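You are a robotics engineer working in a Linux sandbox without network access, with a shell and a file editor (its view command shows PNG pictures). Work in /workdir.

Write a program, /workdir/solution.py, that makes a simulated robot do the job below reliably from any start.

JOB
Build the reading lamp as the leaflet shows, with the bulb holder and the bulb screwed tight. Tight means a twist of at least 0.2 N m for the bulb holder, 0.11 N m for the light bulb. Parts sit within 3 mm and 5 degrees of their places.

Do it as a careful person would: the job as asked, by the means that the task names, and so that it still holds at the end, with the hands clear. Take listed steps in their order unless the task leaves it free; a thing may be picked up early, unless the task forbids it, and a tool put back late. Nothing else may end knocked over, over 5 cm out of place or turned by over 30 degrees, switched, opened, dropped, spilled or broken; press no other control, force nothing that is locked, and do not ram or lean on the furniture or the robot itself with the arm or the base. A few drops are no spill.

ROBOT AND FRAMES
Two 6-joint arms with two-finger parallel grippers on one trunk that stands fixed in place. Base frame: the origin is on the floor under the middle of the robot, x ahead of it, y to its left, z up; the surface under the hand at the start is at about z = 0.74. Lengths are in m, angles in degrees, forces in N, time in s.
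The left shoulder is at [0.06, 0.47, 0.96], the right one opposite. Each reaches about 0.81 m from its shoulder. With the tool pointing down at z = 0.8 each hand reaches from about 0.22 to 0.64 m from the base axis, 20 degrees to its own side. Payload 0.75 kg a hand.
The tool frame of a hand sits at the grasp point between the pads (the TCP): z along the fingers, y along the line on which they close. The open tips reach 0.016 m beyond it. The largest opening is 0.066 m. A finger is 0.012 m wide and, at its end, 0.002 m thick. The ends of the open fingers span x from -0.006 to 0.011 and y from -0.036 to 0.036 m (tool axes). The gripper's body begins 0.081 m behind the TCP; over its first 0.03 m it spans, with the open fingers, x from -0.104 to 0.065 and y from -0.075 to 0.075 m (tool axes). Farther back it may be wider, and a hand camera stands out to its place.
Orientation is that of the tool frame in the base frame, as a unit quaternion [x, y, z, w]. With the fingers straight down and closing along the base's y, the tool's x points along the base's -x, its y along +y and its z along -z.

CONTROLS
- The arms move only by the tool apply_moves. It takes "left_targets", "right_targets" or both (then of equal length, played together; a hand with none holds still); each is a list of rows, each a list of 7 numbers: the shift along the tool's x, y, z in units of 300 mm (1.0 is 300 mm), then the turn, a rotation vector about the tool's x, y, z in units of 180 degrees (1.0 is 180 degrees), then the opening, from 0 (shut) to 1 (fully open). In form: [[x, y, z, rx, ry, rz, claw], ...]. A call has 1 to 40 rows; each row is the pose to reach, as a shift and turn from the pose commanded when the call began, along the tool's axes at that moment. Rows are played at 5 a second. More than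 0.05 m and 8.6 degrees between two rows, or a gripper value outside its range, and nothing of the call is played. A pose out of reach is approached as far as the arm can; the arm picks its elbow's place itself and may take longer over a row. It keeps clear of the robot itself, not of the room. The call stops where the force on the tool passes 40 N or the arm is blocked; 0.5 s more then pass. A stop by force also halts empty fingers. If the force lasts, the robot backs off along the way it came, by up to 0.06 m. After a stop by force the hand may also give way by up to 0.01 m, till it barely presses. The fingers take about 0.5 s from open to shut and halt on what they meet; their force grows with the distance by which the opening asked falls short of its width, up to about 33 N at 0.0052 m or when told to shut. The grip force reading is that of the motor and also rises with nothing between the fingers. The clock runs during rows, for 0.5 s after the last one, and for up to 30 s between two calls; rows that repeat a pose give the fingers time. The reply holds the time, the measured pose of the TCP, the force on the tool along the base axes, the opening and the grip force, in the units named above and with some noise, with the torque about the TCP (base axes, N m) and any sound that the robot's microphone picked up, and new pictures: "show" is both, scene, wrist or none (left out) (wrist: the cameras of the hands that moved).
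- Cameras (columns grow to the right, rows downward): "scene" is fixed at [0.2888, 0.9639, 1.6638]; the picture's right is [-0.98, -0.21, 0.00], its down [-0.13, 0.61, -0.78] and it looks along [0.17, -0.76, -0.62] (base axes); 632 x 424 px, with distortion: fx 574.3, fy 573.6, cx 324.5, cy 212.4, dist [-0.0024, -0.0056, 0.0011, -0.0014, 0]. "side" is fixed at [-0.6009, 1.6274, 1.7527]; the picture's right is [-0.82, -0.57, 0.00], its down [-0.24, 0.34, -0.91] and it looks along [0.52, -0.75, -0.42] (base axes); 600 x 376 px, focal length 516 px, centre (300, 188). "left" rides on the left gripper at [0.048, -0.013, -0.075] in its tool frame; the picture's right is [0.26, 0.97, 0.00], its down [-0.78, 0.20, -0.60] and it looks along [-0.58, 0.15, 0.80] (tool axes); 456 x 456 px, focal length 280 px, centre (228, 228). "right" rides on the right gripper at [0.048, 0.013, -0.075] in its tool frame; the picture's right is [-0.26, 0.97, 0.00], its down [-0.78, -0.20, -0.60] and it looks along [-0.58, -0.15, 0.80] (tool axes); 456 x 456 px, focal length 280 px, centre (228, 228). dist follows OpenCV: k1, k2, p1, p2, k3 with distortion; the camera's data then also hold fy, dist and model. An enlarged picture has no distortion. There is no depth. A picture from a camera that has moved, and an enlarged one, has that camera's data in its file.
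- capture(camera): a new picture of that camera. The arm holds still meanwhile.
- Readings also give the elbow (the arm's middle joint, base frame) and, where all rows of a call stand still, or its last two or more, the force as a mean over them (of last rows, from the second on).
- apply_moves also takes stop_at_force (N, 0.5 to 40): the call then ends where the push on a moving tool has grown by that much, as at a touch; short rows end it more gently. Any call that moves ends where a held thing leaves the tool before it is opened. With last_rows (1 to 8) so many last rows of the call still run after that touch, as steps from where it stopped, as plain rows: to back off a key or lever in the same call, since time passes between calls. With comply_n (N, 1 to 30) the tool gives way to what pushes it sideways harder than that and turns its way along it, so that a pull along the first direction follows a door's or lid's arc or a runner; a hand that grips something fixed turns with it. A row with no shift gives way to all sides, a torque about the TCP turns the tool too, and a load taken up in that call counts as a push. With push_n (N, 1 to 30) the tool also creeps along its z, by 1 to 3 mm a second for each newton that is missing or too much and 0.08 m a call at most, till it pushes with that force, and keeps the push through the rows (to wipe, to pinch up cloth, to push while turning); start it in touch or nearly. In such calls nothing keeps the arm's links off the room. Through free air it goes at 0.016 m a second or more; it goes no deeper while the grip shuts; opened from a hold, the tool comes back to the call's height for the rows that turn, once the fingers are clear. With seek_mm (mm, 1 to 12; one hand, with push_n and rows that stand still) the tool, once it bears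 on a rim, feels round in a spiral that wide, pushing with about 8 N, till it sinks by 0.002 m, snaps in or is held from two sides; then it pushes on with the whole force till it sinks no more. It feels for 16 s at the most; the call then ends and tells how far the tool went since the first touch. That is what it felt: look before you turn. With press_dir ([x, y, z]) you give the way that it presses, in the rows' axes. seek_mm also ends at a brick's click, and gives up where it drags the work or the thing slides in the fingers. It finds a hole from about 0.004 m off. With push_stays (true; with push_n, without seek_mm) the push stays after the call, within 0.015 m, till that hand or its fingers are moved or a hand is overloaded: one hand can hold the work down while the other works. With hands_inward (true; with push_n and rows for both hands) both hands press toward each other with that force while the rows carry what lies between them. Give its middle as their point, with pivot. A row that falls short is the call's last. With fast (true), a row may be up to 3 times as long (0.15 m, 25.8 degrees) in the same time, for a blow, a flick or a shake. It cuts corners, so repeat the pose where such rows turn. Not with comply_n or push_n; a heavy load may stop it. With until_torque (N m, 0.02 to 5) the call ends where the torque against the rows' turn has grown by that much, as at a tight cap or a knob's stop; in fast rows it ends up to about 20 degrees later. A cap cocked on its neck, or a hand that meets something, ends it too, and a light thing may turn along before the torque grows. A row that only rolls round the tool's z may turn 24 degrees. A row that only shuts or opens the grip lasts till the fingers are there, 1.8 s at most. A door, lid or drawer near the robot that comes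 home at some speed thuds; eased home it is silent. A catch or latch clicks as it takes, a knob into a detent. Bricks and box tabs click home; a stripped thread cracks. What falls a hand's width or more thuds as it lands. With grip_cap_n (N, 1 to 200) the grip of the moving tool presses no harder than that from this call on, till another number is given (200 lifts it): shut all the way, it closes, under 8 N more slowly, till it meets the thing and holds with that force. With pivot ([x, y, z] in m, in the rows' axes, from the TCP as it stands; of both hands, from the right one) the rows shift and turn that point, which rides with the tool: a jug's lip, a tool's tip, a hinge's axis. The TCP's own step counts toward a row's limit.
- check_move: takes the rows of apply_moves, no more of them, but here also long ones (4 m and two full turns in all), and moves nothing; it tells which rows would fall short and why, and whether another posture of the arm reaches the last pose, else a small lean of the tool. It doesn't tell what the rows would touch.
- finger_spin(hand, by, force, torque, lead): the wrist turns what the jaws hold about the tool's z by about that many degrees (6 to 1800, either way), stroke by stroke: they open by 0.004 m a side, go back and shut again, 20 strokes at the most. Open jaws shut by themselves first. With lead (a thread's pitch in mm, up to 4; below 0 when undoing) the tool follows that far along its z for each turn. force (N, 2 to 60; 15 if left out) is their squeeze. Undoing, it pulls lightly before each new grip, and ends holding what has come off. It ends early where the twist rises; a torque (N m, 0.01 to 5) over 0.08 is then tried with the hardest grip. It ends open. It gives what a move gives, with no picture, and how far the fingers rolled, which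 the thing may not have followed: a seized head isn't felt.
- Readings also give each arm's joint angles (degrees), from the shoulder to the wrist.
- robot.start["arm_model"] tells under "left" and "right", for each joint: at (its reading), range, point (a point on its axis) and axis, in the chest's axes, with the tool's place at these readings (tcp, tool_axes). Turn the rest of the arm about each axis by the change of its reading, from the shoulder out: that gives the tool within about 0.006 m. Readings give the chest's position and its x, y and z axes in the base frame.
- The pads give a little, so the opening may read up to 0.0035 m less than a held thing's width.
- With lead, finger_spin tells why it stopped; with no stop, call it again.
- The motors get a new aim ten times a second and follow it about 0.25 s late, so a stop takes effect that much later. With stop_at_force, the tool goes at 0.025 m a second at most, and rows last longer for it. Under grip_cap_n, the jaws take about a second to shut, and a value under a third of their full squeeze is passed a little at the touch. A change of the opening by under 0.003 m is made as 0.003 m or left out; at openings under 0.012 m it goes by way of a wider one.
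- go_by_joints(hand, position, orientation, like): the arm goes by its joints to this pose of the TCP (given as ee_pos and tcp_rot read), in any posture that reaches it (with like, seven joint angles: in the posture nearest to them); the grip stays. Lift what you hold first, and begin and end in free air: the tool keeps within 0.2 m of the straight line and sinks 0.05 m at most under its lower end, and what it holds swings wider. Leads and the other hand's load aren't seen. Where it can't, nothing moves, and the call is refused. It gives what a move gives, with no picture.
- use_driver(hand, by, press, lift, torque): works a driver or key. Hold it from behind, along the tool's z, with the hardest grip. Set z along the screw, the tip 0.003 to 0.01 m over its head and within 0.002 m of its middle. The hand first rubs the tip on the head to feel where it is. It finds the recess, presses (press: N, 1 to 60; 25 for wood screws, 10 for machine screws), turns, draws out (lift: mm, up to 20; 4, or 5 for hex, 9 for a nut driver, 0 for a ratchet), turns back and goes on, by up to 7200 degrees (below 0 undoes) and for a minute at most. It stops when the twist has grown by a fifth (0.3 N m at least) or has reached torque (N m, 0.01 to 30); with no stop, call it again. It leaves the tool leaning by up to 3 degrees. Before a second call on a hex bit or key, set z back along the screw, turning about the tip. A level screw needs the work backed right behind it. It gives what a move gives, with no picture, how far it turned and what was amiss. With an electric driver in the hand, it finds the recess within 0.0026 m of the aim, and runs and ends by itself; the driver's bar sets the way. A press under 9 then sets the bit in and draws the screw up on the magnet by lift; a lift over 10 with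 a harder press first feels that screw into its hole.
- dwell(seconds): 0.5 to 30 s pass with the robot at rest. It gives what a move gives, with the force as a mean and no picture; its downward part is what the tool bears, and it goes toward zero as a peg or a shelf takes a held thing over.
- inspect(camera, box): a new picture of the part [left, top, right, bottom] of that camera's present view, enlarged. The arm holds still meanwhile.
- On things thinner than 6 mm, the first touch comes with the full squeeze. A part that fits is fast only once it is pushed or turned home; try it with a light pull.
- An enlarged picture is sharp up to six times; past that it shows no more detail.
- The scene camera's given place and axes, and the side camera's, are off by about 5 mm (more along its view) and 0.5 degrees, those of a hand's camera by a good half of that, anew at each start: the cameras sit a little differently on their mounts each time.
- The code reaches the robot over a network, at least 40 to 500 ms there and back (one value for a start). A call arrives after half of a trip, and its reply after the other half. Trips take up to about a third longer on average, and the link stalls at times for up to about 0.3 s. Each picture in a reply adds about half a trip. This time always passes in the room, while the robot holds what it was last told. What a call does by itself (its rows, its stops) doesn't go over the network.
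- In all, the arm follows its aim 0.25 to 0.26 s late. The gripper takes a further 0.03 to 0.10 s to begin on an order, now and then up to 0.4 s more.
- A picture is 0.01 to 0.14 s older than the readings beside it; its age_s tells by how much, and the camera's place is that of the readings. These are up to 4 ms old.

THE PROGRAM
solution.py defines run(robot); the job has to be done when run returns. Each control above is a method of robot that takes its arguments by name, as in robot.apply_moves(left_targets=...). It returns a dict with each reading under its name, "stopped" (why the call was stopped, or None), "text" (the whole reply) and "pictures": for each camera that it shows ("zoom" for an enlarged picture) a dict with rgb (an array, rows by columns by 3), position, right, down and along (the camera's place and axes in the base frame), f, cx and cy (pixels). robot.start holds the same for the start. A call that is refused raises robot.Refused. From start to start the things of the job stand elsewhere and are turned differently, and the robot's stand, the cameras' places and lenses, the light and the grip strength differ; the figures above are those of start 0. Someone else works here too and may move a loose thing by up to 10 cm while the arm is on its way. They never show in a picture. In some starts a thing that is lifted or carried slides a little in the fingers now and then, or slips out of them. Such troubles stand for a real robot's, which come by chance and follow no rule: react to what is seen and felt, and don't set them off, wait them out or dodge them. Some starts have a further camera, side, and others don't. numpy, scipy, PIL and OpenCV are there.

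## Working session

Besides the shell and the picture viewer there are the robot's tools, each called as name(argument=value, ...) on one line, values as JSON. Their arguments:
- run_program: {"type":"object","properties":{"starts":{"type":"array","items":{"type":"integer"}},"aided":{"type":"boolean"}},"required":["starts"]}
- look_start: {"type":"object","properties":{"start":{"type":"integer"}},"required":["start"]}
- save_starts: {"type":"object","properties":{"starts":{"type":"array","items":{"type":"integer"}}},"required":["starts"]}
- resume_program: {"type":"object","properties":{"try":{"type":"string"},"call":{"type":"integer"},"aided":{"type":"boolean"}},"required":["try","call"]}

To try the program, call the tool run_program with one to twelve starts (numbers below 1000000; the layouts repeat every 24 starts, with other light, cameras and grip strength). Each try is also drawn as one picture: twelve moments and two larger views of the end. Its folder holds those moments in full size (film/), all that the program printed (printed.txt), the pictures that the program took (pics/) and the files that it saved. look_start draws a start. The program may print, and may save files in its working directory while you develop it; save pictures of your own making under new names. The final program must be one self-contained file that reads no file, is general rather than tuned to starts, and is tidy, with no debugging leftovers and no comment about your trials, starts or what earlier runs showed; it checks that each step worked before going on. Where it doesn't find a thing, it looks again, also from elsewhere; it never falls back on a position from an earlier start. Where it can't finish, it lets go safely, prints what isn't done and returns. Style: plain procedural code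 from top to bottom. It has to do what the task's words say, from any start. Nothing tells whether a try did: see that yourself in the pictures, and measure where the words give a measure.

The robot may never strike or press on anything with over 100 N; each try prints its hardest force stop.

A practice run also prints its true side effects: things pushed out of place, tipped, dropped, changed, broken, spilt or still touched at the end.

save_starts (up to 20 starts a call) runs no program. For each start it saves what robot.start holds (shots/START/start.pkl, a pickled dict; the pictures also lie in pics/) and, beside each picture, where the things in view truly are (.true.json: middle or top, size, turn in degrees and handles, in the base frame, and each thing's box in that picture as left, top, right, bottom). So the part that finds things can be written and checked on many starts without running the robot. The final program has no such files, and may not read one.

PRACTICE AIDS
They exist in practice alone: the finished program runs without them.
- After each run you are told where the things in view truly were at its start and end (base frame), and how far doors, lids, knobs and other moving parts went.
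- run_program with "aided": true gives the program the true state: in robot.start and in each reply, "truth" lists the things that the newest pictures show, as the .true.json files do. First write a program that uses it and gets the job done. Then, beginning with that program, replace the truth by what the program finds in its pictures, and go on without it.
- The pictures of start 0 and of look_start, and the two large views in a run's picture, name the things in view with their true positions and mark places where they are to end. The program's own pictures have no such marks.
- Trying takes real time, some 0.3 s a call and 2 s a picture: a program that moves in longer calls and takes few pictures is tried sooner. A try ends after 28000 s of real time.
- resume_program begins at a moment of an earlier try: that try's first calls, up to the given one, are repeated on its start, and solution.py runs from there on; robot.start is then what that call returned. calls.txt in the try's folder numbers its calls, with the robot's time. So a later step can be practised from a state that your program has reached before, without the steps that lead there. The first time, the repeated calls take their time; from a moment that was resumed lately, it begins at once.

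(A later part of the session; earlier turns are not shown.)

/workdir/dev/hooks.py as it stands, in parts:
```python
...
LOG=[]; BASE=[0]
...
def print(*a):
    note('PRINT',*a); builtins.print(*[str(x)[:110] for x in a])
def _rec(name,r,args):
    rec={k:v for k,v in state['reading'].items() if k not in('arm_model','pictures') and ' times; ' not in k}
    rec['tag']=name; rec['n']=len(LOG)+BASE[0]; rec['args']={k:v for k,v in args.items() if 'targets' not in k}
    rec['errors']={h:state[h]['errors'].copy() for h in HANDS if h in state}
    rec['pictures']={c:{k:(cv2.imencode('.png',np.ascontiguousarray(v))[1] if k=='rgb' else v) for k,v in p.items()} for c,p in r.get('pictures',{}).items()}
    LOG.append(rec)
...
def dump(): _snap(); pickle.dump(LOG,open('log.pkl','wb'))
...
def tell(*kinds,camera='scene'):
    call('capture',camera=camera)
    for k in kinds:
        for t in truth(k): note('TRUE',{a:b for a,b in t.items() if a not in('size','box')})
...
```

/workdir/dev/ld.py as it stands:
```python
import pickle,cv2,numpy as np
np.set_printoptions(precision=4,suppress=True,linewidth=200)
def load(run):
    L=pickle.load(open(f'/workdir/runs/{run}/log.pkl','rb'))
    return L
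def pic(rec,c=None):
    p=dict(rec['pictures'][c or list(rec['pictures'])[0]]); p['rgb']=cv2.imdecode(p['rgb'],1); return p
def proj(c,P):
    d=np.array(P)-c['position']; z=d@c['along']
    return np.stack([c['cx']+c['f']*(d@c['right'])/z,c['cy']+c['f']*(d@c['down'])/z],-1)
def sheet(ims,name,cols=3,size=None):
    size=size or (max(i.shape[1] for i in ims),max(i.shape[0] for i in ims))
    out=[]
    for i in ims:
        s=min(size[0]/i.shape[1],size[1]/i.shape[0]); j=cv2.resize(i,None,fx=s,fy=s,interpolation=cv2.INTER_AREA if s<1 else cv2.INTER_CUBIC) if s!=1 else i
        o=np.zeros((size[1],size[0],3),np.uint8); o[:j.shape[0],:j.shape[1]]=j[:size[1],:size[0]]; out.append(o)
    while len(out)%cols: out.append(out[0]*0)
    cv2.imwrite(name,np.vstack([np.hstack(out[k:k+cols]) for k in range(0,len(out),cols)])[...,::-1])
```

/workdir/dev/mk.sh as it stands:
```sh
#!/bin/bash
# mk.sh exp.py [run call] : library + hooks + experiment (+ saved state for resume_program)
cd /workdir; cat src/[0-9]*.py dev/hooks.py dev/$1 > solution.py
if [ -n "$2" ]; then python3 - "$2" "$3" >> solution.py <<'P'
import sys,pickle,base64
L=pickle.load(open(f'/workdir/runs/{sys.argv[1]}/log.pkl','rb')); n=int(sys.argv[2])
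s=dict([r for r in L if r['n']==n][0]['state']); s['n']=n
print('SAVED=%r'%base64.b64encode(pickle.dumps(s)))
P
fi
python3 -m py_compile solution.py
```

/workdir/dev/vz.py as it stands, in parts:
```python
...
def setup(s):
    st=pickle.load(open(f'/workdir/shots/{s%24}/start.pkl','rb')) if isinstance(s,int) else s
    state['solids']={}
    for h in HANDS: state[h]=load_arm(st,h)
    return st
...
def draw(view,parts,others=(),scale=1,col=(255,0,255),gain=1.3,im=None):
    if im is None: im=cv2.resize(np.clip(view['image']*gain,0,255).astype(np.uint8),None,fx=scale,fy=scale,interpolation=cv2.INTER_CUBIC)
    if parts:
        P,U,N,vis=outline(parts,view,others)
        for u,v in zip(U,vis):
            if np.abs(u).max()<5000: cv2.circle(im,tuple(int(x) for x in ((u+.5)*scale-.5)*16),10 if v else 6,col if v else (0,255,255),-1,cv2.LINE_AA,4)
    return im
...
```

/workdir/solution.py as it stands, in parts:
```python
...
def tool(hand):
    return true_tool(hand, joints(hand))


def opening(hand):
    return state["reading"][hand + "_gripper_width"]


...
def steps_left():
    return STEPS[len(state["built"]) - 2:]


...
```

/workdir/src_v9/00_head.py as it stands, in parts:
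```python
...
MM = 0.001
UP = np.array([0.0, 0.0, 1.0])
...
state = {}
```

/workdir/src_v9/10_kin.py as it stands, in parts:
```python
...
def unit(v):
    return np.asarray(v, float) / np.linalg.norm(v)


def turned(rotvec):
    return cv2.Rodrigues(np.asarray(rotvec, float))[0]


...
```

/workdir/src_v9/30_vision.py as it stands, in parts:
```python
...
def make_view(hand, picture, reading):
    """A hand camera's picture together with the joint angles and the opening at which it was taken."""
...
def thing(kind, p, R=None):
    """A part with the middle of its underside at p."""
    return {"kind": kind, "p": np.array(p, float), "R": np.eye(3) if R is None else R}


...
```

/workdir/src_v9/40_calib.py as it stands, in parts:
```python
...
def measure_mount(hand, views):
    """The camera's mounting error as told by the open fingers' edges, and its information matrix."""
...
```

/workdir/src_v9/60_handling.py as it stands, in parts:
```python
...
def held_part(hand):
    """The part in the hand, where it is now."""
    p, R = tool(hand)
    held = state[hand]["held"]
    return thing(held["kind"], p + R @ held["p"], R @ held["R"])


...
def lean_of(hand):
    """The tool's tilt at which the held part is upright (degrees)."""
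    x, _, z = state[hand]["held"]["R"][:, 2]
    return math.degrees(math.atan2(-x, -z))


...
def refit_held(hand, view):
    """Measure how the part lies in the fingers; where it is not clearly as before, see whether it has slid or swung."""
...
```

run_program(starts=[206,207,208,209,210,211,212,213,214,215,216,217])

```text
start 206: the program ran to its end; ended at 1203 s after 730 calls; force stops 0; side effects: none; picture: runs/051_start206/film.png
truly, at the start (base frame, m): lamp foot middle [0.553, -0.03, 0.823], turned -108.0 degrees; brass collar middle [0.569, 0.175, 0.752], turned 5.0 degrees; cherry ball middle [0.661, 0.273, 0.764], turned 5.0 degrees; brass ring middle [0.469, 0.166, 0.751], turned 5.0 degrees; marble drum middle [0.669, 0.183, 0.758], turned 5.0 degrees; brass ring middle [0.561, 0.264, 0.751], turned 5.0 degrees; cherry cone middle [0.462, 0.256, 0.76], turned 5.0 degrees; brass dish middle [0.455, -0.3, 0.753], turned 0.0 degrees; opal sleeve middle [0.535, -0.3, 0.794], turned 0.0 degrees; lamp shade middle [0.648, -0.35, 0.775], turned 0.0 degrees; bulb holder middle [0.53, -0.4, 0.763], turned 0.0 degrees; light bulb middle [0.465, -0.4, 0.779], turned 0.0 degrees; grey bead tray middle [0.565, 0.219, 0.747], turned -85.0 degrees; grey shade tray middle [0.57, -0.35, 0.752], turned -90.0 degrees
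truly, at the end (base frame, m): lamp foot middle [0.284, -0.085, 0.823], turned -96.0 degrees; brass collar middle [0.284, -0.084, 0.776], turned -35.0 degrees; cherry ball middle [0.285, -0.085, 0.8], turned -47.0 degrees; brass ring middle [0.285, -0.085, 0.823], turned -28.0 degrees; marble drum middle [0.284, -0.085, 0.84], turned -36.0 degrees; brass ring middle [0.284, -0.085, 0.858], turned -46.0 degrees; cherry cone middle [0.284, -0.084, 0.877], turned -30.0 degrees; brass dish middle [0.284, -0.084, 0.898], turned 27.0 degrees; opal sleeve middle [0.284, -0.085, 0.943], turned 45.0 degrees; lamp shade middle [0.284, -0.084, 0.991], turned 47.0 degrees; bulb holder middle [0.284, -0.085, 0.912], turned 30.0 degrees; light bulb middle [0.284, -0.085, 0.945], turned 39.0 degrees; divider middle [0.385, 0.543, 0.784], turned -90.0 degrees; divider middle [0.385, 0.591, 0.784], turned -90.0 degrees; spindle middle [0.495, 0.54, 0.796], turned 0.0 degrees; divider middle [0.385, 0.639, 0.784], turned -90.0 degrees
The lamp is built: the holder bore a twist of 0.28 N m, the bulb 0.36 N m.

start 207: the program ran to its end; ended at 1369 s after 773 calls; force stops 0; side effects: none; picture: runs/051_start207/film.png
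truly, at the start (base frame, m): lamp foot middle [0.544, -0.113, 0.823], turned -90.0 degrees; brass collar middle [0.557, 0.171, 0.752], turned 1.0 degrees; cherry ball middle [0.654, 0.264, 0.764], turned 1.0 degrees; brass ring middle [0.457, 0.169, 0.751], turned 1.0 degrees; marble drum middle [0.656, 0.174, 0.758], turned 1.0 degrees; brass ring middle [0.554, 0.261, 0.751], turned 1.0 degrees; cherry cone middle [0.454, 0.259, 0.76], turned 1.0 degrees; brass dish middle [0.476, -0.304, 0.753], turned 0.0 degrees; opal sleeve middle [0.556, -0.304, 0.794], turned 0.0 degrees; lamp shade middle [0.669, -0.354, 0.775], turned 0.0 degrees; bulb holder middle [0.55, -0.404, 0.763], turned 0.0 degrees; light bulb middle [0.485, -0.404, 0.779], turned 0.0 degrees; grey bead tray middle [0.555, 0.216, 0.747], turned -89.0 degrees
truly, at the end (base frame, m): lamp foot middle [0.294, -0.087, 0.823], turned -56.0 degrees; brass collar middle [0.294, -0.087, 0.776], turned -36.0 degrees; cherry ball middle [0.294, -0.086, 0.8], turned -51.0 degrees; brass ring middle [0.294, -0.086, 0.823], turned -30.0 degrees; marble drum middle [0.294, -0.086, 0.84], turned -43.0 degrees; brass ring middle [0.294, -0.086, 0.858], turned -48.0 degrees; cherry cone middle [0.294, -0.087, 0.877], turned -42.0 degrees; brass dish middle [0.294, -0.086, 0.898], turned 33.0 degrees; opal sleeve middle [0.295, -0.086, 0.943], turned 34.0 degrees; lamp shade middle [0.295, -0.085, 0.991], turned 48.0 degrees; bulb holder middle [0.294, -0.087, 0.912], turned 30.0 degrees; light bulb middle [0.294, -0.087, 0.945], turned 39.0 degrees; divider middle [0.385, 0.543, 0.784], turned -90.0 degrees; divider middle [0.385, 0.591, 0.784], turned -90.0 degrees; spindle middle [0.495, 0.54, 0.796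], turned 0.0 degrees; spindle middle [0.495, 0.59, 0.796], turned 0.0 degrees
Looking again, as the sleeve is no longer where it was seen.
The lamp is built: the holder bore a twist of 0.27 N m, the bulb 0.39 N m.

start 208: the program ran to its end; ended at 423 s after 210 calls; force stops 0; side effects: lamp ball is still touched; picture: runs/051_start208/film.png
truly, at the start (base frame, m): lamp foot middle [0.555, -0.066, 0.823], turned -68.0 degrees; brass collar middle [0.558, 0.197, 0.752], turned 7.0 degrees; cherry ball middle [0.647, 0.298, 0.764], turned 7.0 degrees; brass ring middle [0.459, 0.185, 0.751], turned 7.0 degrees; marble drum middle [0.657, 0.209, 0.758], turned 7.0 degrees; brass ring middle [0.548, 0.286, 0.751], turned 7.0 degrees; cherry cone middle [0.448, 0.275, 0.76], turned 7.0 degrees; brass dish middle [0.449, -0.296, 0.753], turned 5.0 degrees; opal sleeve middle [0.529, -0.289, 0.794], turned 5.0 degrees; lamp shade middle [0.646, -0.33, 0.775], turned 5.0 degrees; bulb holder middle [0.532, -0.389, 0.763], turned 5.0 degrees; light bulb middle [0.467, -0.395, 0.779], turned 5.0 degrees; grey bead tray middle [0.553, 0.242, 0.747], turned -83.0 degrees; grey shade tray middle [0.568, -0.336, 0.752], turned -85.0 degrees
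truly, at the end (base frame, m): lamp foot middle [0.298, -0.088, 0.823], turned -44.0 degrees; brass collar middle [0.298, -0.088, 0.776], turned -26.0 degrees; cherry ball middle [0.296, 0.38, 1.075], turned -4.0 degrees; brass ring middle [0.459, 0.185, 0.751], turned 7.0 degrees; marble drum middle [0.657, 0.209, 0.759], turned 7.0 degrees; brass ring middle [0.548, 0.286, 0.751], turned 7.0 degrees; cherry cone middle [0.448, 0.275, 0.76], turned 7.0 degrees; brass dish middle [0.449, -0.296, 0.753], turned 5.0 degrees; opal sleeve middle [0.529, -0.289, 0.794], turned 5.0 degrees; lamp shade middle [0.646, -0.33, 0.775], turned 5.0 degrees; bulb holder middle [0.532, -0.389, 0.763], turned 5.0 degrees; light bulb middle [0.467, -0.395, 0.779], turned 5.0 degrees; divider middle [0.385, 0.543, 0.784], turned -90.0 degrees; brass finial middle [0.275, 0.53, 0.754], turned 0.0 degrees; divider middle [0.385, 0.591, 0.784], turned -90.0 degrees; brass finial middle [0.275, 0.58, 0.754], turned 0.0 degrees
Looking again, as the ball has swung in the fingers.
Looking again, as there is no room to set the ball upright.
Looking again, as there is no room to set the ball upright.
Looking again, as the robot refused a move (it found no way there; nothing moved).
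Looking again, as there is no room to set the ball upright.
Looking again, as there is no room to set the ball upright.
Looking again, as the robot refused a move (it found no way there; nothing moved).
Looking again, as there is no room to set the ball upright.
Looking again, as there is no room to set the ball upright.
Looking again, as the robot refused a move (it found no way there; nothing moved).
Stopped, as the ball could not be put in its place. Not done: ball, ring, drum, ring, cone, dish, holder, bulb, sleeve, shade.
The left hand stays where it is, as the robot refused a move (it found no way there; nothing moved).

start 209: the program ran to its end; ended at 1344 s after 744 calls; force stops 0; side effects: none; picture: runs/051_start209/film.png
truly, at the start (base frame, m): lamp foot middle [0.549, -0.069, 0.823], turned -56.0 degrees; brass collar middle [0.57, 0.198, 0.752], turned 0.0 degrees; cherry ball middle [0.67, 0.287, 0.764], turned 0.0 degrees; brass ring middle [0.47, 0.198, 0.751], turned 0.0 degrees; marble drum middle [0.67, 0.197, 0.758], turned 0.0 degrees; brass ring middle [0.57, 0.288, 0.751], turned 0.0 degrees; cherry cone middle [0.47, 0.288, 0.76], turned 0.0 degrees; brass dish middle [0.451, -0.315, 0.753], turned 3.0 degrees; opal sleeve middle [0.531, -0.31, 0.794], turned 3.0 degrees; lamp shade middle [0.647, -0.353, 0.775], turned 3.0 degrees; bulb holder middle [0.532, -0.41, 0.763], turned 3.0 degrees; light bulb middle [0.467, -0.414, 0.779], turned 3.0 degrees; grey bead tray middle [0.57, 0.243, 0.747], turned -90.0 degrees; grey shade tray middle [0.569, -0.358, 0.752], turned -87.0 degrees
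truly, at the end (base frame, m): lamp foot middle [0.296, -0.089, 0.823], turned -30.0 degrees; brass collar middle [0.295, -0.088, 0.776], turned -41.0 degrees; cherry ball middle [0.295, -0.089, 0.8], turned -53.0 degrees; brass ring middle [0.296, -0.089, 0.823], turned -35.0 degrees; marble drum middle [0.296, -0.088, 0.84], turned -46.0 degrees; brass ring middle [0.296, -0.088, 0.858], turned -52.0 degrees; cherry cone middle [0.296, -0.088, 0.877], turned -49.0 degrees; brass dish middle [0.295, -0.088, 0.898], turned 33.0 degrees; opal sleeve middle [0.295, -0.088, 0.943], turned 43.0 degrees; lamp shade middle [0.295, -0.089, 0.991], turned 50.0 degrees; bulb holder middle [0.296, -0.089, 0.912], turned 39.0 degrees; light bulb middle [0.296, -0.089, 0.945], turned 47.0 degrees; spindle middle [0.495, 0.54, 0.796], turned 0.0 degrees; grey shade tray middle [0.569, -0.358, 0.752], turned -87.0 degrees; grey bead tray middle [0.57, 0.243, 0.747], turned -90.0 degrees
The lamp is built: the holder bore a twist of 0.26 N m, the bulb 0.28 N m.

start 210: the program ran to its end; ended at 1334 s after 772 calls; force stops 0; side effects: none; picture: runs/051_start210/film.png
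truly, at the start (base frame, m): lamp foot middle [0.548, -0.047, 0.823], turned -119.0 degrees; brass collar middle [0.572, 0.21, 0.752], turned -5.0 degrees; cherry ball middle [0.679, 0.291, 0.764], turned -5.0 degrees; brass ring middle [0.472, 0.218, 0.751], turned -5.0 degrees; marble drum middle [0.671, 0.201, 0.758], turned -5.0 degrees; brass ring middle [0.579, 0.299, 0.751], turned -5.0 degrees; cherry cone middle [0.479, 0.307, 0.76], turned -5.0 degrees; brass dish middle [0.462, -0.297, 0.753], turned -4.0 degrees; opal sleeve middle [0.542, -0.302, 0.794], turned -4.0 degrees; lamp shade middle [0.652, -0.359, 0.775], turned -4.0 degrees; bulb holder middle [0.531, -0.401, 0.763], turned -4.0 degrees; light bulb middle [0.466, -0.397, 0.779], turned -4.0 degrees; grey shade tray middle [0.574, -0.354, 0.752], turned -94.0 degrees; grey bead tray middle [0.575, 0.254, 0.747], turned -95.0 degrees
truly, at the end (base frame, m): lamp foot middle [0.291, -0.088, 0.823], turned -103.0 degrees; brass collar middle [0.292, -0.088, 0.776], turned -48.0 degrees; cherry ball middle [0.292, -0.088, 0.8], turned -57.0 degrees; brass ring middle [0.292, -0.087, 0.823], turned -44.0 degrees; marble drum middle [0.292, -0.087, 0.84], turned -53.0 degrees; brass ring middle [0.292, -0.087, 0.858], turned -59.0 degrees; cherry cone middle [0.292, -0.087, 0.877], turned -58.0 degrees; brass dish middle [0.292, -0.087, 0.898], turned 22.0 degrees; opal sleeve middle [0.292, -0.087, 0.943], turned 36.0 degrees; lamp shade middle [0.291, -0.087, 0.991], turned 45.0 degrees; bulb holder middle [0.291, -0.088, 0.912], turned 26.0 degrees; light bulb middle [0.291, -0.088, 0.945], turned 33.0 degrees; spindle middle [0.495, 0.54, 0.796], turned 0.0 degrees; grey shade tray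 middle [0.574, -0.354, 0.752], turned -94.0 degrees
The lamp is built: the holder bore a twist of 0.28 N m, the bulb 0.32 N m.

start 211: the program ran to its end; ended at 1557 s after 791 calls; force stops 0; side effects: none; picture: runs/051_start211/film.png
truly, at the start (base frame, m): lamp foot middle [0.552, -0.027, 0.823], turned -89.0 degrees; brass collar middle [0.544, 0.189, 0.752], turned -1.0 degrees; cherry ball middle [0.645, 0.278, 0.764], turned -1.0 degrees; brass ring middle [0.444, 0.19, 0.751], turned -1.0 degrees; marble drum middle [0.644, 0.188, 0.758], turned -1.0 degrees; brass ring middle [0.545, 0.279, 0.751], turned -1.0 degrees; cherry cone middle [0.445, 0.28, 0.76], turned -1.0 degrees; brass dish middle [0.455, -0.3, 0.753], turned 0.0 degrees; opal sleeve middle [0.535, -0.3, 0.794], turned 0.0 degrees; lamp shade middle [0.648, -0.35, 0.775], turned 0.0 degrees; bulb holder middle [0.53, -0.4, 0.763], turned 0.0 degrees; light bulb middle [0.465, -0.4, 0.779], turned 0.0 degrees; grey bead tray middle [0.545, 0.234, 0.747], turned -91.0 degrees; grey shade tray middle [0.57, -0.35, 0.752], turned -90.0 degrees
truly, at the end (base frame, m): lamp foot middle [0.296, -0.098, 0.823], turned -74.0 degrees; brass collar middle [0.296, -0.097, 0.776], turned -40.0 degrees; cherry ball middle [0.296, -0.098, 0.8], turned -54.0 degrees; brass ring middle [0.296, -0.098, 0.823], turned -39.0 degrees; marble drum middle [0.296, -0.098, 0.84], turned -46.0 degrees; brass ring middle [0.296, -0.098, 0.858], turned -54.0 degrees; cherry cone middle [0.296, -0.098, 0.877], turned -46.0 degrees; brass dish middle [0.296, -0.098, 0.898], turned 28.0 degrees; opal sleeve middle [0.296, -0.098, 0.943], turned 38.0 degrees; lamp shade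 middle [0.297, -0.098, 0.991], turned 45.0 degrees; bulb holder middle [0.296, -0.098, 0.912], turned 30.0 degrees; light bulb middle [0.296, -0.098, 0.945], turned 34.0 degrees; divider middle [0.385, 0.543, 0.784], turned -90.0 degrees; brass finial middle [0.275, 0.53, 0.754], turned 0.0 degrees; divider middle [0.385, 0.591, 0.784], turned -90.0 degrees; brass finial middle [0.275, 0.58, 0.754], turned 0.0 degrees
Looking again, as the ring is no longer where it was seen.
The lamp is built: the holder bore a twist of 0.30 N m, the bulb 0.31 N m.

start 212: the program ran to its end; ended at 1234 s after 771 calls; force stops 0; side effects: none; picture: runs/051_start212/film.png
truly, at the start (base frame, m): lamp foot middle [0.563, -0.024, 0.823], turned -73.0 degrees; brass collar middle [0.548, 0.192, 0.752], turned -3.0 degrees; cherry ball middle [0.652, 0.277, 0.764], turned -3.0 degrees; brass ring middle [0.448, 0.197, 0.751], turned -3.0 degrees; marble drum middle [0.648, 0.188, 0.758], turned -3.0 degrees; brass ring middle [0.552, 0.282, 0.751], turned -3.0 degrees; cherry cone middle [0.452, 0.287, 0.76], turned -3.0 degrees; brass dish middle [0.453, -0.332, 0.753], turned 8.0 degrees; opal sleeve middle [0.532, -0.321, 0.794], turned 8.0 degrees; lamp shade middle [0.651, -0.355, 0.775], turned 8.0 degrees; light bulb middle [0.477, -0.429, 0.779], turned 8.0 degrees; grey bead tray middle [0.55, 0.237, 0.747], turned -93.0 degrees; grey shade tray middle [0.574, -0.366, 0.752], turned -82.0 degrees
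truly, at the end (base frame, m): lamp foot middle [0.283, -0.085, 0.823], turned -47.0 degrees; brass collar middle [0.283, -0.085, 0.776], turned -43.0 degrees; cherry ball middle [0.283, -0.085, 0.8], turned -55.0 degrees; brass ring middle [0.284, -0.085, 0.823], turned -36.0 degrees; marble drum middle [0.284, -0.085, 0.84], turned -47.0 degrees; brass ring middle [0.284, -0.085, 0.858], turned -52.0 degrees; cherry cone middle [0.284, -0.085, 0.877], turned -49.0 degrees; brass dish middle [0.284, -0.085, 0.898], turned 42.0 degrees; opal sleeve middle [0.284, -0.085, 0.943], turned 50.0 degrees; lamp shade middle [0.284, -0.085, 0.991], turned 56.0 degrees; bulb holder middle [0.283, -0.085, 0.912], turned 44.0 degrees; light bulb middle [0.283, -0.085, 0.945], turned 57.0 degrees; divider middle [0.385, 0.543, 0.784], turned -90.0 degrees; brass finial middle [0.275, 0.53, 0.754], turned 0.0 degrees; divider middle [0.385, 0.591, 0.784], turned -90.0 degrees; spindle middle [0.495, 0.54, 0.796], turned 0.0 degrees
The lamp is built: the holder bore a twist of 0.30 N m, the bulb 0.26 N m.

start 213: the program ran to its end; ended at 1339 s after 760 calls; force stops 0; side effects: none; picture: runs/051_start213/film.png
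truly, at the start (base frame, m): lamp foot middle [0.558, -0.09, 0.823], turned -77.0 degrees; brass collar middle [0.585, 0.202, 0.752], turned 5.0 degrees; cherry ball middle [0.678, 0.299, 0.764], turned 5.0 degrees; brass ring middle [0.485, 0.194, 0.751], turned 5.0 degrees; marble drum middle [0.685, 0.21, 0.758], turned 5.0 degrees; brass ring middle [0.578, 0.291, 0.751], turned 5.0 degrees; cherry cone middle [0.478, 0.283, 0.76], turned 5.0 degrees; brass dish middle [0.461, -0.308, 0.753], turned -3.0 degrees; opal sleeve middle [0.541, -0.312, 0.794], turned -3.0 degrees; lamp shade middle [0.652, -0.367, 0.775], turned -3.0 degrees; bulb holder middle [0.531, -0.412, 0.763], turned -3.0 degrees; light bulb middle [0.466, -0.409, 0.779], turned -3.0 degrees; grey bead tray middle [0.581, 0.246, 0.747], turned -85.0 degrees
truly, at the end (base frame, m): lamp foot middle [0.29, -0.095, 0.823], turned -55.0 degrees; brass collar middle [0.29, -0.094, 0.776], turned -42.0 degrees; cherry ball middle [0.29, -0.094, 0.8], turned -56.0 degrees; brass ring middle [0.291, -0.094, 0.823], turned -36.0 degrees; marble drum middle [0.29, -0.094, 0.84], turned -47.0 degrees; brass ring middle [0.29, -0.094, 0.858], turned -60.0 degrees; cherry cone middle [0.29, -0.095, 0.877], turned -50.0 degrees; brass dish middle [0.29, -0.094, 0.898], turned 28.0 degrees; opal sleeve middle [0.29, -0.095, 0.943], turned 38.0 degrees; lamp shade middle [0.289, -0.095, 0.991], turned 46.0 degrees; bulb holder middle [0.29, -0.095, 0.912], turned 25.0 degrees; light bulb middle [0.29, -0.095, 0.945], turned 36.0 degrees; divider middle [0.385, 0.543, 0.784], turned -90.0 degrees; brass finial middle [0.275, 0.53, 0.754], turned 0.0 degrees; divider middle [0.385, 0.591, 0.784],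 turned -90.0 degrees; brass finial middle [0.275, 0.58, 0.754], turned 0.0 degrees
The lamp is built: the holder bore a twist of 0.29 N m, the bulb 0.35 N m.

start 214: the program ran to its end; ended at 1395 s after 776 calls; force stops 0; side effects: none; picture: runs/051_start214/film.png
truly, at the start (base frame, m): lamp foot middle [0.546, -0.115, 0.823], turned -64.0 degrees; brass collar middle [0.551, 0.176, 0.752], turned -12.0 degrees; cherry ball middle [0.667, 0.244, 0.764], turned -12.0 degrees; brass ring middle [0.453, 0.196, 0.751], turned -12.0 degrees; marble drum middle [0.649, 0.156, 0.758], turned -12.0 degrees; brass ring middle [0.569, 0.264, 0.751], turned -12.0 degrees; cherry cone middle [0.471, 0.284, 0.76], turned -12.0 degrees; brass dish middle [0.456, -0.328, 0.753], turned 1.0 degrees; opal sleeve middle [0.536, -0.326, 0.794], turned 1.0 degrees; lamp shade middle [0.65, -0.373, 0.775], turned 1.0 degrees; bulb holder middle [0.533, -0.426, 0.763], turned 1.0 degrees; light bulb middle [0.468, -0.428, 0.779], turned 1.0 degrees; divider middle [0.385, 0.687, 0.784], turned -90.0 degrees; divider middle [0.385, 0.639, 0.784], turned -90.0 degrees; divider middle [0.385, 0.591, 0.784], turned -90.0 degrees; spindle middle [0.495, 0.64, 0.796], turned 0.0 degrees
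truly, at the end (base frame, m): lamp foot middle [0.291, -0.081, 0.823], turned -39.0 degrees; brass collar middle [0.291, -0.08, 0.776], turned -50.0 degrees; cherry ball middle [0.291, -0.08, 0.8], turned -59.0 degrees; brass ring middle [0.291, -0.08, 0.858], turned -51.0 degrees; marble drum middle [0.291, -0.08, 0.84], turned -57.0 degrees; brass ring middle [0.291, -0.081, 0.823], turned -60.0 degrees; cherry cone middle [0.291, -0.08, 0.877], turned -62.0 degrees; brass dish middle [0.291, -0.08, 0.898], turned 33.0 degrees; opal sleeve middle [0.291, -0.08, 0.943], turned 52.0 degrees; lamp shade middle [0.29, -0.08, 0.991], turned 51.0 degrees; bulb holder middle [0.291, -0.081, 0.912], turned 25.0 degrees; light bulb middle [0.291, -0.081, 0.945], turned 48.0 degrees; divider middle [0.385, 0.543, 0.784], turned -90.0 degrees; brass finial middle [0.275, 0.53, 0.754], turned 0.0 degrees; divider middle [0.385, 0.591, 0.784], turned -90.0 degrees; brass finial middle [0.275, 0.58, 0.754], turned 0.0 degrees
Looking again, as the right arm stopped in row 11 (right hand): the held thing left the tool; the commanded pose is now the measured one.
The lamp is built: the holder bore a twist of 0.33 N m, the bulb 0.38 N m.

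start 215: the program ran to its end; ended at 1378 s after 749 calls; force stops 0; side effects: none; picture: runs/051_start215/film.png
truly, at the start (base frame, m): lamp foot middle [0.546, -0.112, 0.823], turned -91.0 degrees; brass collar middle [0.557, 0.201, 0.752], turned -12.0 degrees; cherry ball middle [0.674, 0.268, 0.764], turned -12.0 degrees; brass ring middle [0.46, 0.221, 0.751], turned -12.0 degrees; marble drum middle [0.655, 0.18, 0.758], turned -12.0 degrees; brass ring middle [0.576, 0.289, 0.751], turned -12.0 degrees; cherry cone middle [0.478, 0.31, 0.76], turned -12.0 degrees; brass dish middle [0.453, -0.316, 0.753], turned 4.0 degrees; opal sleeve middle [0.533, -0.31, 0.794], turned 4.0 degrees; lamp shade middle [0.649, -0.352, 0.775], turned 4.0 degrees; bulb holder middle [0.534, -0.41, 0.763], turned 4.0 degrees; light bulb middle [0.47, -0.415, 0.779], turned 4.0 degrees; grey bead tray middle [0.567, 0.245, 0.747], turned -102.0 degrees; grey shade tray middle [0.571, -0.358, 0.752], turned -86.0 degrees
truly, at the end (base frame, m): lamp foot middle [0.304, -0.09, 0.823], turned -62.0 degrees; brass collar middle [0.304, -0.09, 0.776], turned -52.0 degrees; cherry ball middle [0.304, -0.09, 0.8], turned -62.0 degrees; brass ring middle [0.304, -0.09, 0.858], turned -54.0 degrees; marble drum middle [0.304, -0.09, 0.84], turned -58.0 degrees; brass ring middle [0.304, -0.09, 0.823], turned -63.0 degrees; cherry cone middle [0.304, -0.09, 0.877], turned -61.0 degrees; brass dish middle [0.304, -0.09, 0.898], turned 24.0 degrees; opal sleeve middle [0.304, -0.089, 0.943], turned 43.0 degrees; lamp shade middle [0.304, -0.089, 0.991], turned 50.0 degrees; bulb holder middle [0.304, -0.09, 0.912], turned 22.0 degrees; light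 bulb middle [0.304, -0.09, 0.944], turned 50.0 degrees; divider middle [0.385, 0.543, 0.784], turned -90.0 degrees; brass finial middle [0.275, 0.53, 0.754], turned 0.0 degrees; divider middle [0.385, 0.591, 0.784], turned -90.0 degrees; brass finial middle [0.275, 0.58, 0.754], turned 0.0 degrees
The lamp is built: the holder bore a twist of 0.28 N m, the bulb 0.36 N m.

start 216: the program ran to its end; ended at 1326 s after 776 calls; force stops 0; side effects: none; picture: runs/051_start216/film.png
truly, at the start (base frame, m): lamp foot middle [0.544, -0.106, 0.823], turned -114.0 degrees; brass collar middle [0.542, 0.194, 0.752], turned -7.0 degrees; cherry ball middle [0.653, 0.271, 0.764], turned -7.0 degrees; brass ring middle [0.443, 0.206, 0.751], turned -7.0 degrees; marble drum middle [0.642, 0.182, 0.758], turned -7.0 degrees; brass ring middle [0.553, 0.283, 0.751], turned -7.0 degrees; cherry cone middle [0.454, 0.295, 0.76], turned -7.0 degrees; brass dish middle [0.457, -0.321, 0.753], turned 3.0 degrees; opal sleeve middle [0.537, -0.317, 0.794], turned 3.0 degrees; lamp shade middle [0.652, -0.362, 0.775], turned 3.0 degrees; bulb holder middle [0.537, -0.417, 0.763], turned 3.0 degrees; light bulb middle [0.472, -0.42, 0.779], turned 3.0 degrees; grey shade tray middle [0.574, -0.366, 0.752], turned -87.0 degrees; grey bead tray middle [0.548, 0.239, 0.747], turned -97.0 degrees
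truly, at the end (base frame, m): lamp foot middle [0.297, -0.09, 0.823], turned -95.0 degrees; brass collar middle [0.296, -0.09, 0.776], turned -44.0 degrees; cherry ball middle [0.297, -0.09, 0.8], turned -55.0 degrees; brass ring middle [0.297, -0.09, 0.858], turned -45.0 degrees; marble drum middle [0.297, -0.09, 0.84], turned -54.0 degrees; brass ring middle [0.297, -0.09, 0.823], turned -57.0 degrees; cherry cone middle [0.297, -0.089, 0.877], turned -58.0 degrees; brass dish middle [0.297, -0.089, 0.898], turned 30.0 degrees; opal sleeve middle [0.297, -0.09, 0.943], turned 44.0 degrees; lamp shade middle [0.297, -0.091, 0.991], turned 50.0 degrees; bulb holder middle [0.297, -0.09, 0.912], turned 30.0 degrees; light bulb middle [0.297, -0.09, 0.945], turned 44.0 degrees; spindle middle [0.495, 0.54, 0.796], turned 0.0 degrees; grey shade tray middle [0.574, -0.366, 0.752], turned -87.0 degrees; grey bead tray middle [0.548, 0.239, 0.747], turned -97.0 degrees
Looking again, as the drum is no longer where it was seen.
The lamp is built: the holder bore a twist of 0.27 N m, the bulb 0.27 N m.

start 217: the program ran to its end; ended at 1355 s after 783 calls; force stops 0; side effects: none; picture: runs/051_start217/film.png
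truly, at the start (base frame, m): lamp foot middle [0.549, -0.116, 0.823], turned -97.0 degrees; brass collar middle [0.548, 0.183, 0.752], turned -7.0 degrees; cherry ball middle [0.658, 0.261, 0.764], turned -7.0 degrees; brass ring middle [0.449, 0.195, 0.751], turned -7.0 degrees; marble drum middle [0.647, 0.171, 0.758], turned -7.0 degrees; brass ring middle [0.559, 0.273, 0.751], turned -7.0 degrees; cherry cone middle [0.46, 0.285, 0.76], turned -7.0 degrees; brass dish middle [0.458, -0.332, 0.753], turned 2.0 degrees; opal sleeve middle [0.538, -0.328, 0.794], turned 2.0 degrees; lamp shade middle [0.653, -0.374, 0.775], turned 2.0 degrees; bulb holder middle [0.537, -0.429, 0.763], turned 2.0 degrees; light bulb middle [0.472, -0.431, 0.779], turned 2.0 degrees; divider middle [0.385, 0.687, 0.784], turned -90.0 degrees; divider middle [0.385, 0.639, 0.784], turned -90.0 degrees; divider middle [0.385, 0.591, 0.784], turned -90.0 degrees; spindle middle [0.495, 0.64, 0.796], turned 0.0 degrees
truly, at the end (base frame, m): lamp foot middle [0.305, -0.102, 0.823], turned -86.0 degrees; brass collar middle [0.305, -0.102, 0.776], turned -63.0 degrees; cherry ball middle [0.305, -0.102, 0.8], turned -74.0 degrees; brass ring middle [0.305, -0.102, 0.858], turned -62.0 degrees; marble drum middle [0.305, -0.102, 0.84], turned -74.0 degrees; brass ring middle [0.305, -0.102, 0.823], turned -76.0 degrees; cherry cone middle [0.305, -0.102, 0.877], turned -74.0 degrees; brass dish middle [0.305, -0.102, 0.898], turned 64.0 degrees; opal sleeve middle [0.304, -0.102, 0.943], turned 42.0 degrees; lamp shade middle [0.304, -0.102, 0.991], turned 49.0 degrees; bulb holder middle [0.305, -0.102, 0.912], turned 11.0 degrees; light bulb middle [0.305, -0.102, 0.945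], turned 36.0 degrees; divider middle [0.385, 0.543, 0.784], turned -90.0 degrees; brass finial middle [0.275, 0.53, 0.754], turned 0.0 degrees; divider middle [0.385, 0.591, 0.784], turned -90.0 degrees; brass finial middle [0.275, 0.58, 0.754], turned 0.0 degrees
Looking again, as the dish is no longer where it was seen.
The lamp is built: the holder bore a twist of 0.30 N m, the bulb 0.37 N m.
```

```bash
cd /workdir; ls runs/051_start208 runs/051_start208/pics | head -80; sed -n 112,175p runs/051_start208/calls.txt | cut -c1-330
```

```text
runs/051_start208:
calls.txt
film
film.png
pics
printed.txt
solution.py

runs/051_start208/pics:
000_left.json
000_left.png
000_right.json
000_right.png
000_scene.json
000_scene.png
000_side.json
000_side.png
008_left.json
008_left.png
012_left.json
012_left.png
015_left.json
015_left.png
019_left.json
019_left.png
023_left.json
023_left.png
026_left.json
026_left.png
030_left.json
030_left.png
033_left.json
033_left.png
039_right.json
039_right.png
043_right.json
043_right.png
046_right.json
046_right.png
050_right.json
050_right.png
054_right.json
054_right.png
057_right.json
057_right.png
061_right.json
061_right.png
064_right.json
064_right.png
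070_right.json
070_right.png
074_right.json
074_right.png
079_right.json
079_right.png
091_right.json
091_right.png
095_right.json
095_right.png
100_left.json
100_left.png
104_left.json
104_left.png
107_left.json
107_left.png
110_zoom.json
110_zoom.png
113_zoom.json
113_zoom.png
119_zoom.json
119_zoom.png
124_left.json
124_left.png
126_zoom.json
126_zoom.png
128_zoom.json
128_zoom.png
142_left.json
142_left.png
145_left.json
112 268.0 s apply_moves
113 269.7 s apply_moves
114 271.4 s apply_moves
115 273.0 s apply_moves
116 276.1 s apply_moves
117 282.8 s apply_moves
118 284.3 s apply_moves
119 286.5 s apply_moves
120 290.0 s apply_moves
121 290.1 s capture
122 292.4 s go_by_joints
123 293.5 s dwell
124 293.6 s capture
125 296.0 s go_by_joints
126 297.2 s dwell
127 297.4 s inspect
128 301.6 s apply_moves
129 301.8 s inspect
130 303.3 s apply_moves
131 305.2 s apply_moves
132 307.5 s apply_moves
133 309.2 s apply_moves
134 310.7 s apply_moves
135 313.0 s apply_moves
136 313.1 s inspect
137 316.4 s apply_moves
138 318.3 s go_by_joints
139 319.5 s dwell
140 319.6 s capture
141 322.8 s apply_moves
142 322.9 s inspect
143 325.2 s go_by_joints
144 326.4 s dwell
145 329.0 s go_by_joints
146 330.2 s dwell
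147 330.4 s capture
148 333.7 s go_by_joints
149 334.9 s dwell
150 335.1 s capture
151 337.5 s go_by_joints
152 338.7 s dwell
153 340.5 s go_by_joints
154 341.7 s dwell
155 344.3 s go_by_joints
156 345.5 s dwell
157 345.7 s capture
158 349.0 s go_by_joints
159 350.1 s dwell
160 350.3 s capture
161 352.8 s go_by_joints
162 353.9 s dwell
163 355.9 s go_by_joints
164 357.2 s dwell
165 359.9 s go_by_joints
166 361.1 s dwell
167 361.2 s capture
168 364.6 s go_by_joints
169 365.7 s dwell
170 365.9 s capture
171 368.3 s go_by_joints
172 369.5 s dwell
173 371.2 s go_by_joints
174 372.4 s dwell
175 375.1 s go_by_joints
```

View /workdir/runs/051_start208/film.png

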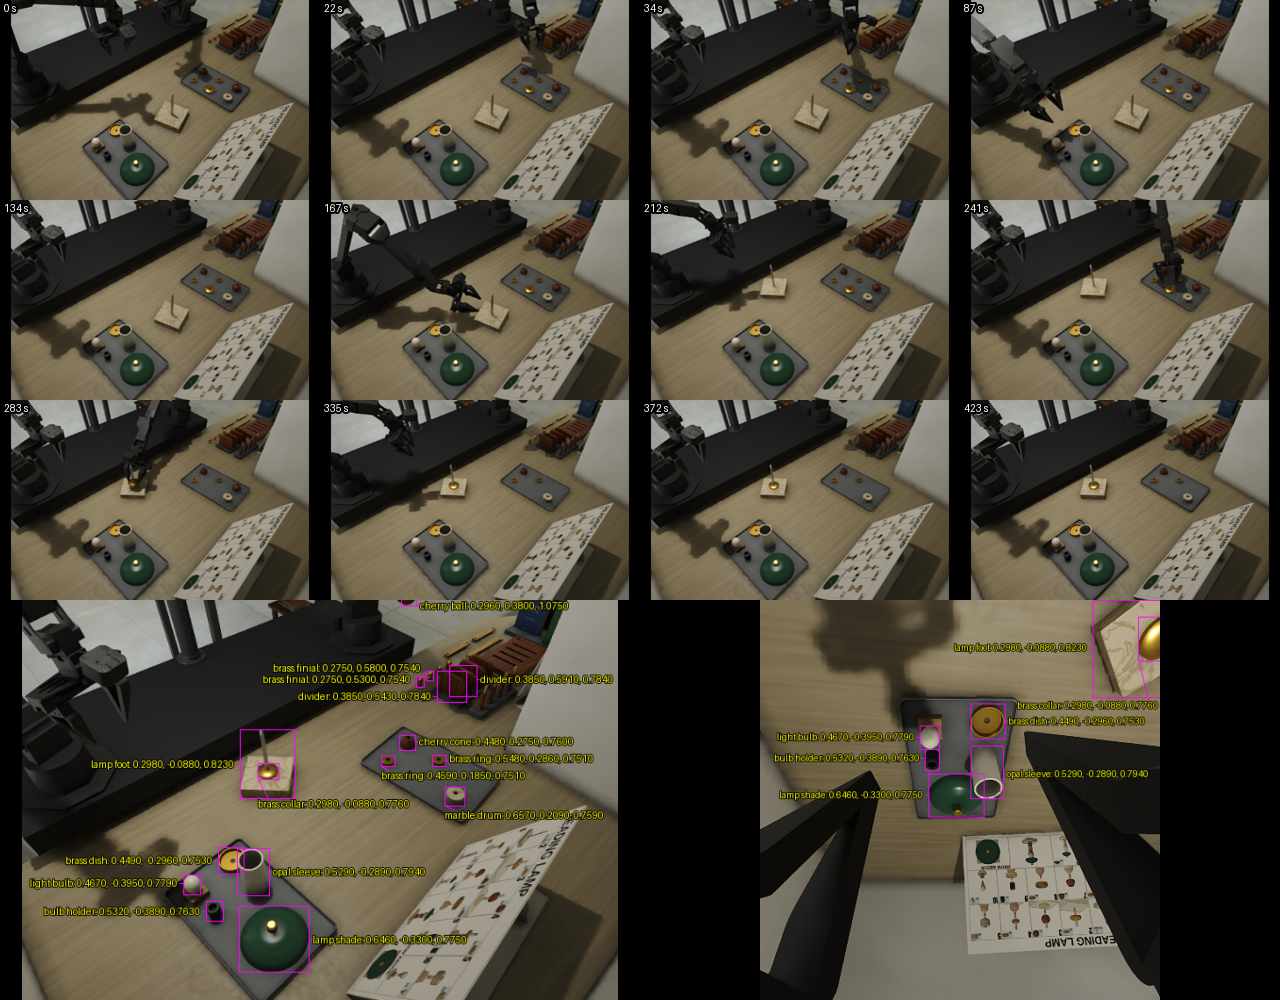

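```bash
cd /workdir/runs/051_start208/pics; ls | grep png | sed -n 28,60p | tr '\n' ' '; cd /workdir/dev; python3 - <<'P'
from ld import *
import glob
fs=sorted(glob.glob('/workdir/runs/051_start208/pics/*.png'))
fs=[f for f in fs if 145<=int(f.split('/')[-1][:3])<=172]
print(fs)
sheet([cv2.imread(f)[...,::-1] for f in fs[:6]],'a.png',3,(420,420))
P
```

```text
107_left.png 110_zoom.png 113_zoom.png 119_zoom.png 124_left.png 126_zoom.png 128_zoom.png 142_left.png 145_left.png 148_zoom.png 151_zoom.png 158_zoom.png 163_left.png 165_zoom.png 170_right.png 173_right.png 181_right.png 184_right.png 193_right.png 196_right.png 204_right.png 207_right.png 215_right.png 219_right.png 226_right.png 229_right.png ['/workdir/runs/051_start208/pics/145_left.png', '/workdir/runs/051_start208/pics/148_zoom.png', '/workdir/runs/051_start208/pics/151_zoom.png', '/workdir/runs/051_start208/pics/158_zoom.png', '/workdir/runs/051_start208/pics/163_left.png', '/workdir/runs/051_start208/pics/165_zoom.png', '/workdir/runs/051_start208/pics/170_right.png']
```

View /workdir/dev/a.png

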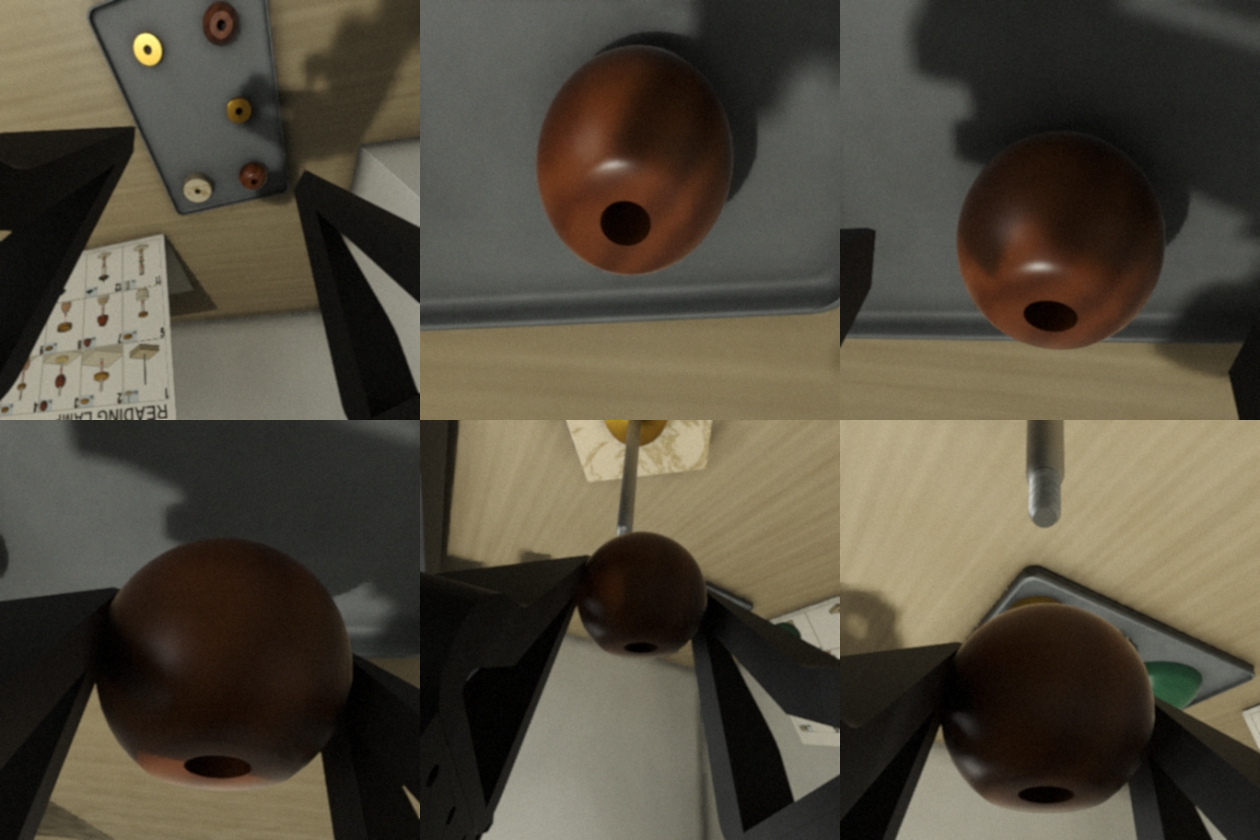

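```bash
cd /workdir/dev; cat ../runs/051_start208/pics/158_zoom.json; echo; cat > t64.py <<'P'
from vz import *
import json,glob
def offline(run,layout):
    st=setup(layout); D=f'/workdir/runs/{run}/pics/'
    def P(name):
        j=json.load(open(D+name+'.json')); p={k:np.array(v) if isinstance(v,list) else v for k,v in j.items()}
        p['rgb']=cv2.imread(D+name+'.png')[...,::-1].copy(); return p
    return st,P
if __name__=='__main__':
    st,P=offline('051_start208',16)
    print({k:v for k,v in P('000_left').items() if k!='rgb'}); print({k:v for k,v in st['pictures']['left'].items() if k!='rgb'})
P
python3 t64.py
```

```text
{"position": [0.5699, 0.3146, 0.842], "right": [0.02, 0.9872, -0.1581], "down": [0.4393, 0.1334, 0.8884], "along": [0.8982, -0.0872, -0.431], "f": 557.1, "cx": 217.0, "cy": 344.5, "age_s": 0.032}
{'position': array([0.2675, 0.1498, 1.119 ]), 'right': array([-0.2556,  0.9667,  0.0116]), 'down': array([0.7794, 0.1989, 0.5942]), 'along': array([ 0.5721,  0.161 , -0.8042]), 'f': 279.8, 'cx': 228.0, 'cy': 228.0, 'age_s': 0.022}
{'position': array([0.287 , 0.1028, 1.0927]), 'right': array([-0.2558,  0.9667,  0.0092]), 'down': array([0.779 , 0.2005, 0.5941]), 'along': array([ 0.5725,  0.1591, -0.8043]), 'f': 279.8, 'cx': 228.0, 'cy': 228.0, 'age_s': 0.023}
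```

```bash
cd /workdir/dev; cat > t65.py <<'P'
from t64 import *
st,P=offline('051_start208',16)
arm=state['left']
def V(name,opening,q0):
    p=P(name); rd={'left_joint angles':q0,'left_gripper_width':opening}
    return make_view('left',p,rd)
g=[0,20,0,85,0,60,0]
names=['008_left','012_left','015_left','019_left','023_left','026_left','030_left','033_left']
views=[V(n,.066,g) for n in names]
arm['mount']=measure_mount('left',views); arm['errors'][6:12]=arm['mount'][0]; print(arm['mount'][0])
_n=[]
def note(*a): print(*[np.round(x,3) if isinstance(x,(np.ndarray,float)) else x for x in a])
G['note']=note
W=0.0425
vs=[V('158_zoom',W,[-15,50,0,40,0,50,0]),V('163_left',W,[-66,10,0,85,0,40,0]),V('165_zoom',W,[-66,10,0,85,0,40,0])]
for v in vs: print(np.degrees(v['q']).round(), v['tool'][0], np.degrees(np.arccos(-v['tool'][1][2,2])))
v=vs[0]; p,R=v['tool']; tilt=np.arccos(-R[2,2])
up=np.array([-np.sin(tilt),0,-np.cos(tilt)])
H=turned(unit(np.cross(UP,up))*np.arccos(up[2]))
arm['held']=thing('ball',np.array([3,0,9])*MM-up*18*MM,H)
G['check_hold']=lambda h:None; G['opening']=lambda h:W
ims=[]
for v in vs:
    G['tool']=lambda h,v=v:v['tool']
    b=held_part('left'); refit_held('left',v); print('lean',lean_of('left'),arm['held']['R'][:,2].round(2))
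    ims.append(draw(v,[held_part('left')],scale=1,gain=1.8))
sheet(ims,'a.png',3,(456,456))
P
python3 t65.py
```

```text
[-0.0026 -0.0018  0.0013 -0.0007  0.0002  0.0008]
[15. 46. 75.  3. 31. -1.] [0.6484 0.3069 0.7989] 28.75921220108909
[67. 22. 83. -3. 45.  3.] [ 0.2863 -0.0404  0.9679] 30.599213858666737
[68. 29. 74. -9. 43.  6.] [ 0.3037 -0.0816  0.9614] 35.004380027233786
held ball 0.633 [-0.003 -0.001  0.003] tilt [5.793 5.264] 0.042
lean 33.03549007221205 [-0.54  0.08 -0.84]
held ball 0.622 [-0.    -0.001  0.001] tilt [4.475 1.18 ] 0.042
lean 31.350051700160268 [-0.52  0.11 -0.85]
held ball 0.644 [ 0. -0.  0.] tilt [-0.725  3.896] 0.042
lean 30.715886405136622 [-0.51  0.12 -0.85]
```

```bash
cd /workdir; cat > dev/e37.py <<'P'
# only the first two beads
_add=add_part
def add_part(kind,seat):
    if len(state['built'])>=4: raise SystemExit
    return _add(kind,seat)
_back_off=back_off
def back_off(hand):
    kind=steps_left()[0][0]
    note('MISHAP',kind,state[hand]['held'],opening(hand),tool(hand)[0],'t',state['reading']['t'])
    _back_off(hand); tell(kind,camera=hand)
_run=run
def run(robot):
    try:
        state['reading']=dict(robot.start); _rec('start',robot.start,{}); LOG[0]['start']=dict(robot.start)
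        _run(robot)
    except SystemExit: pass
    except Exception: traceback.print_exc()
    finally: dump()
P
dev/mk.sh e37.py
```

```text
(no output)
```

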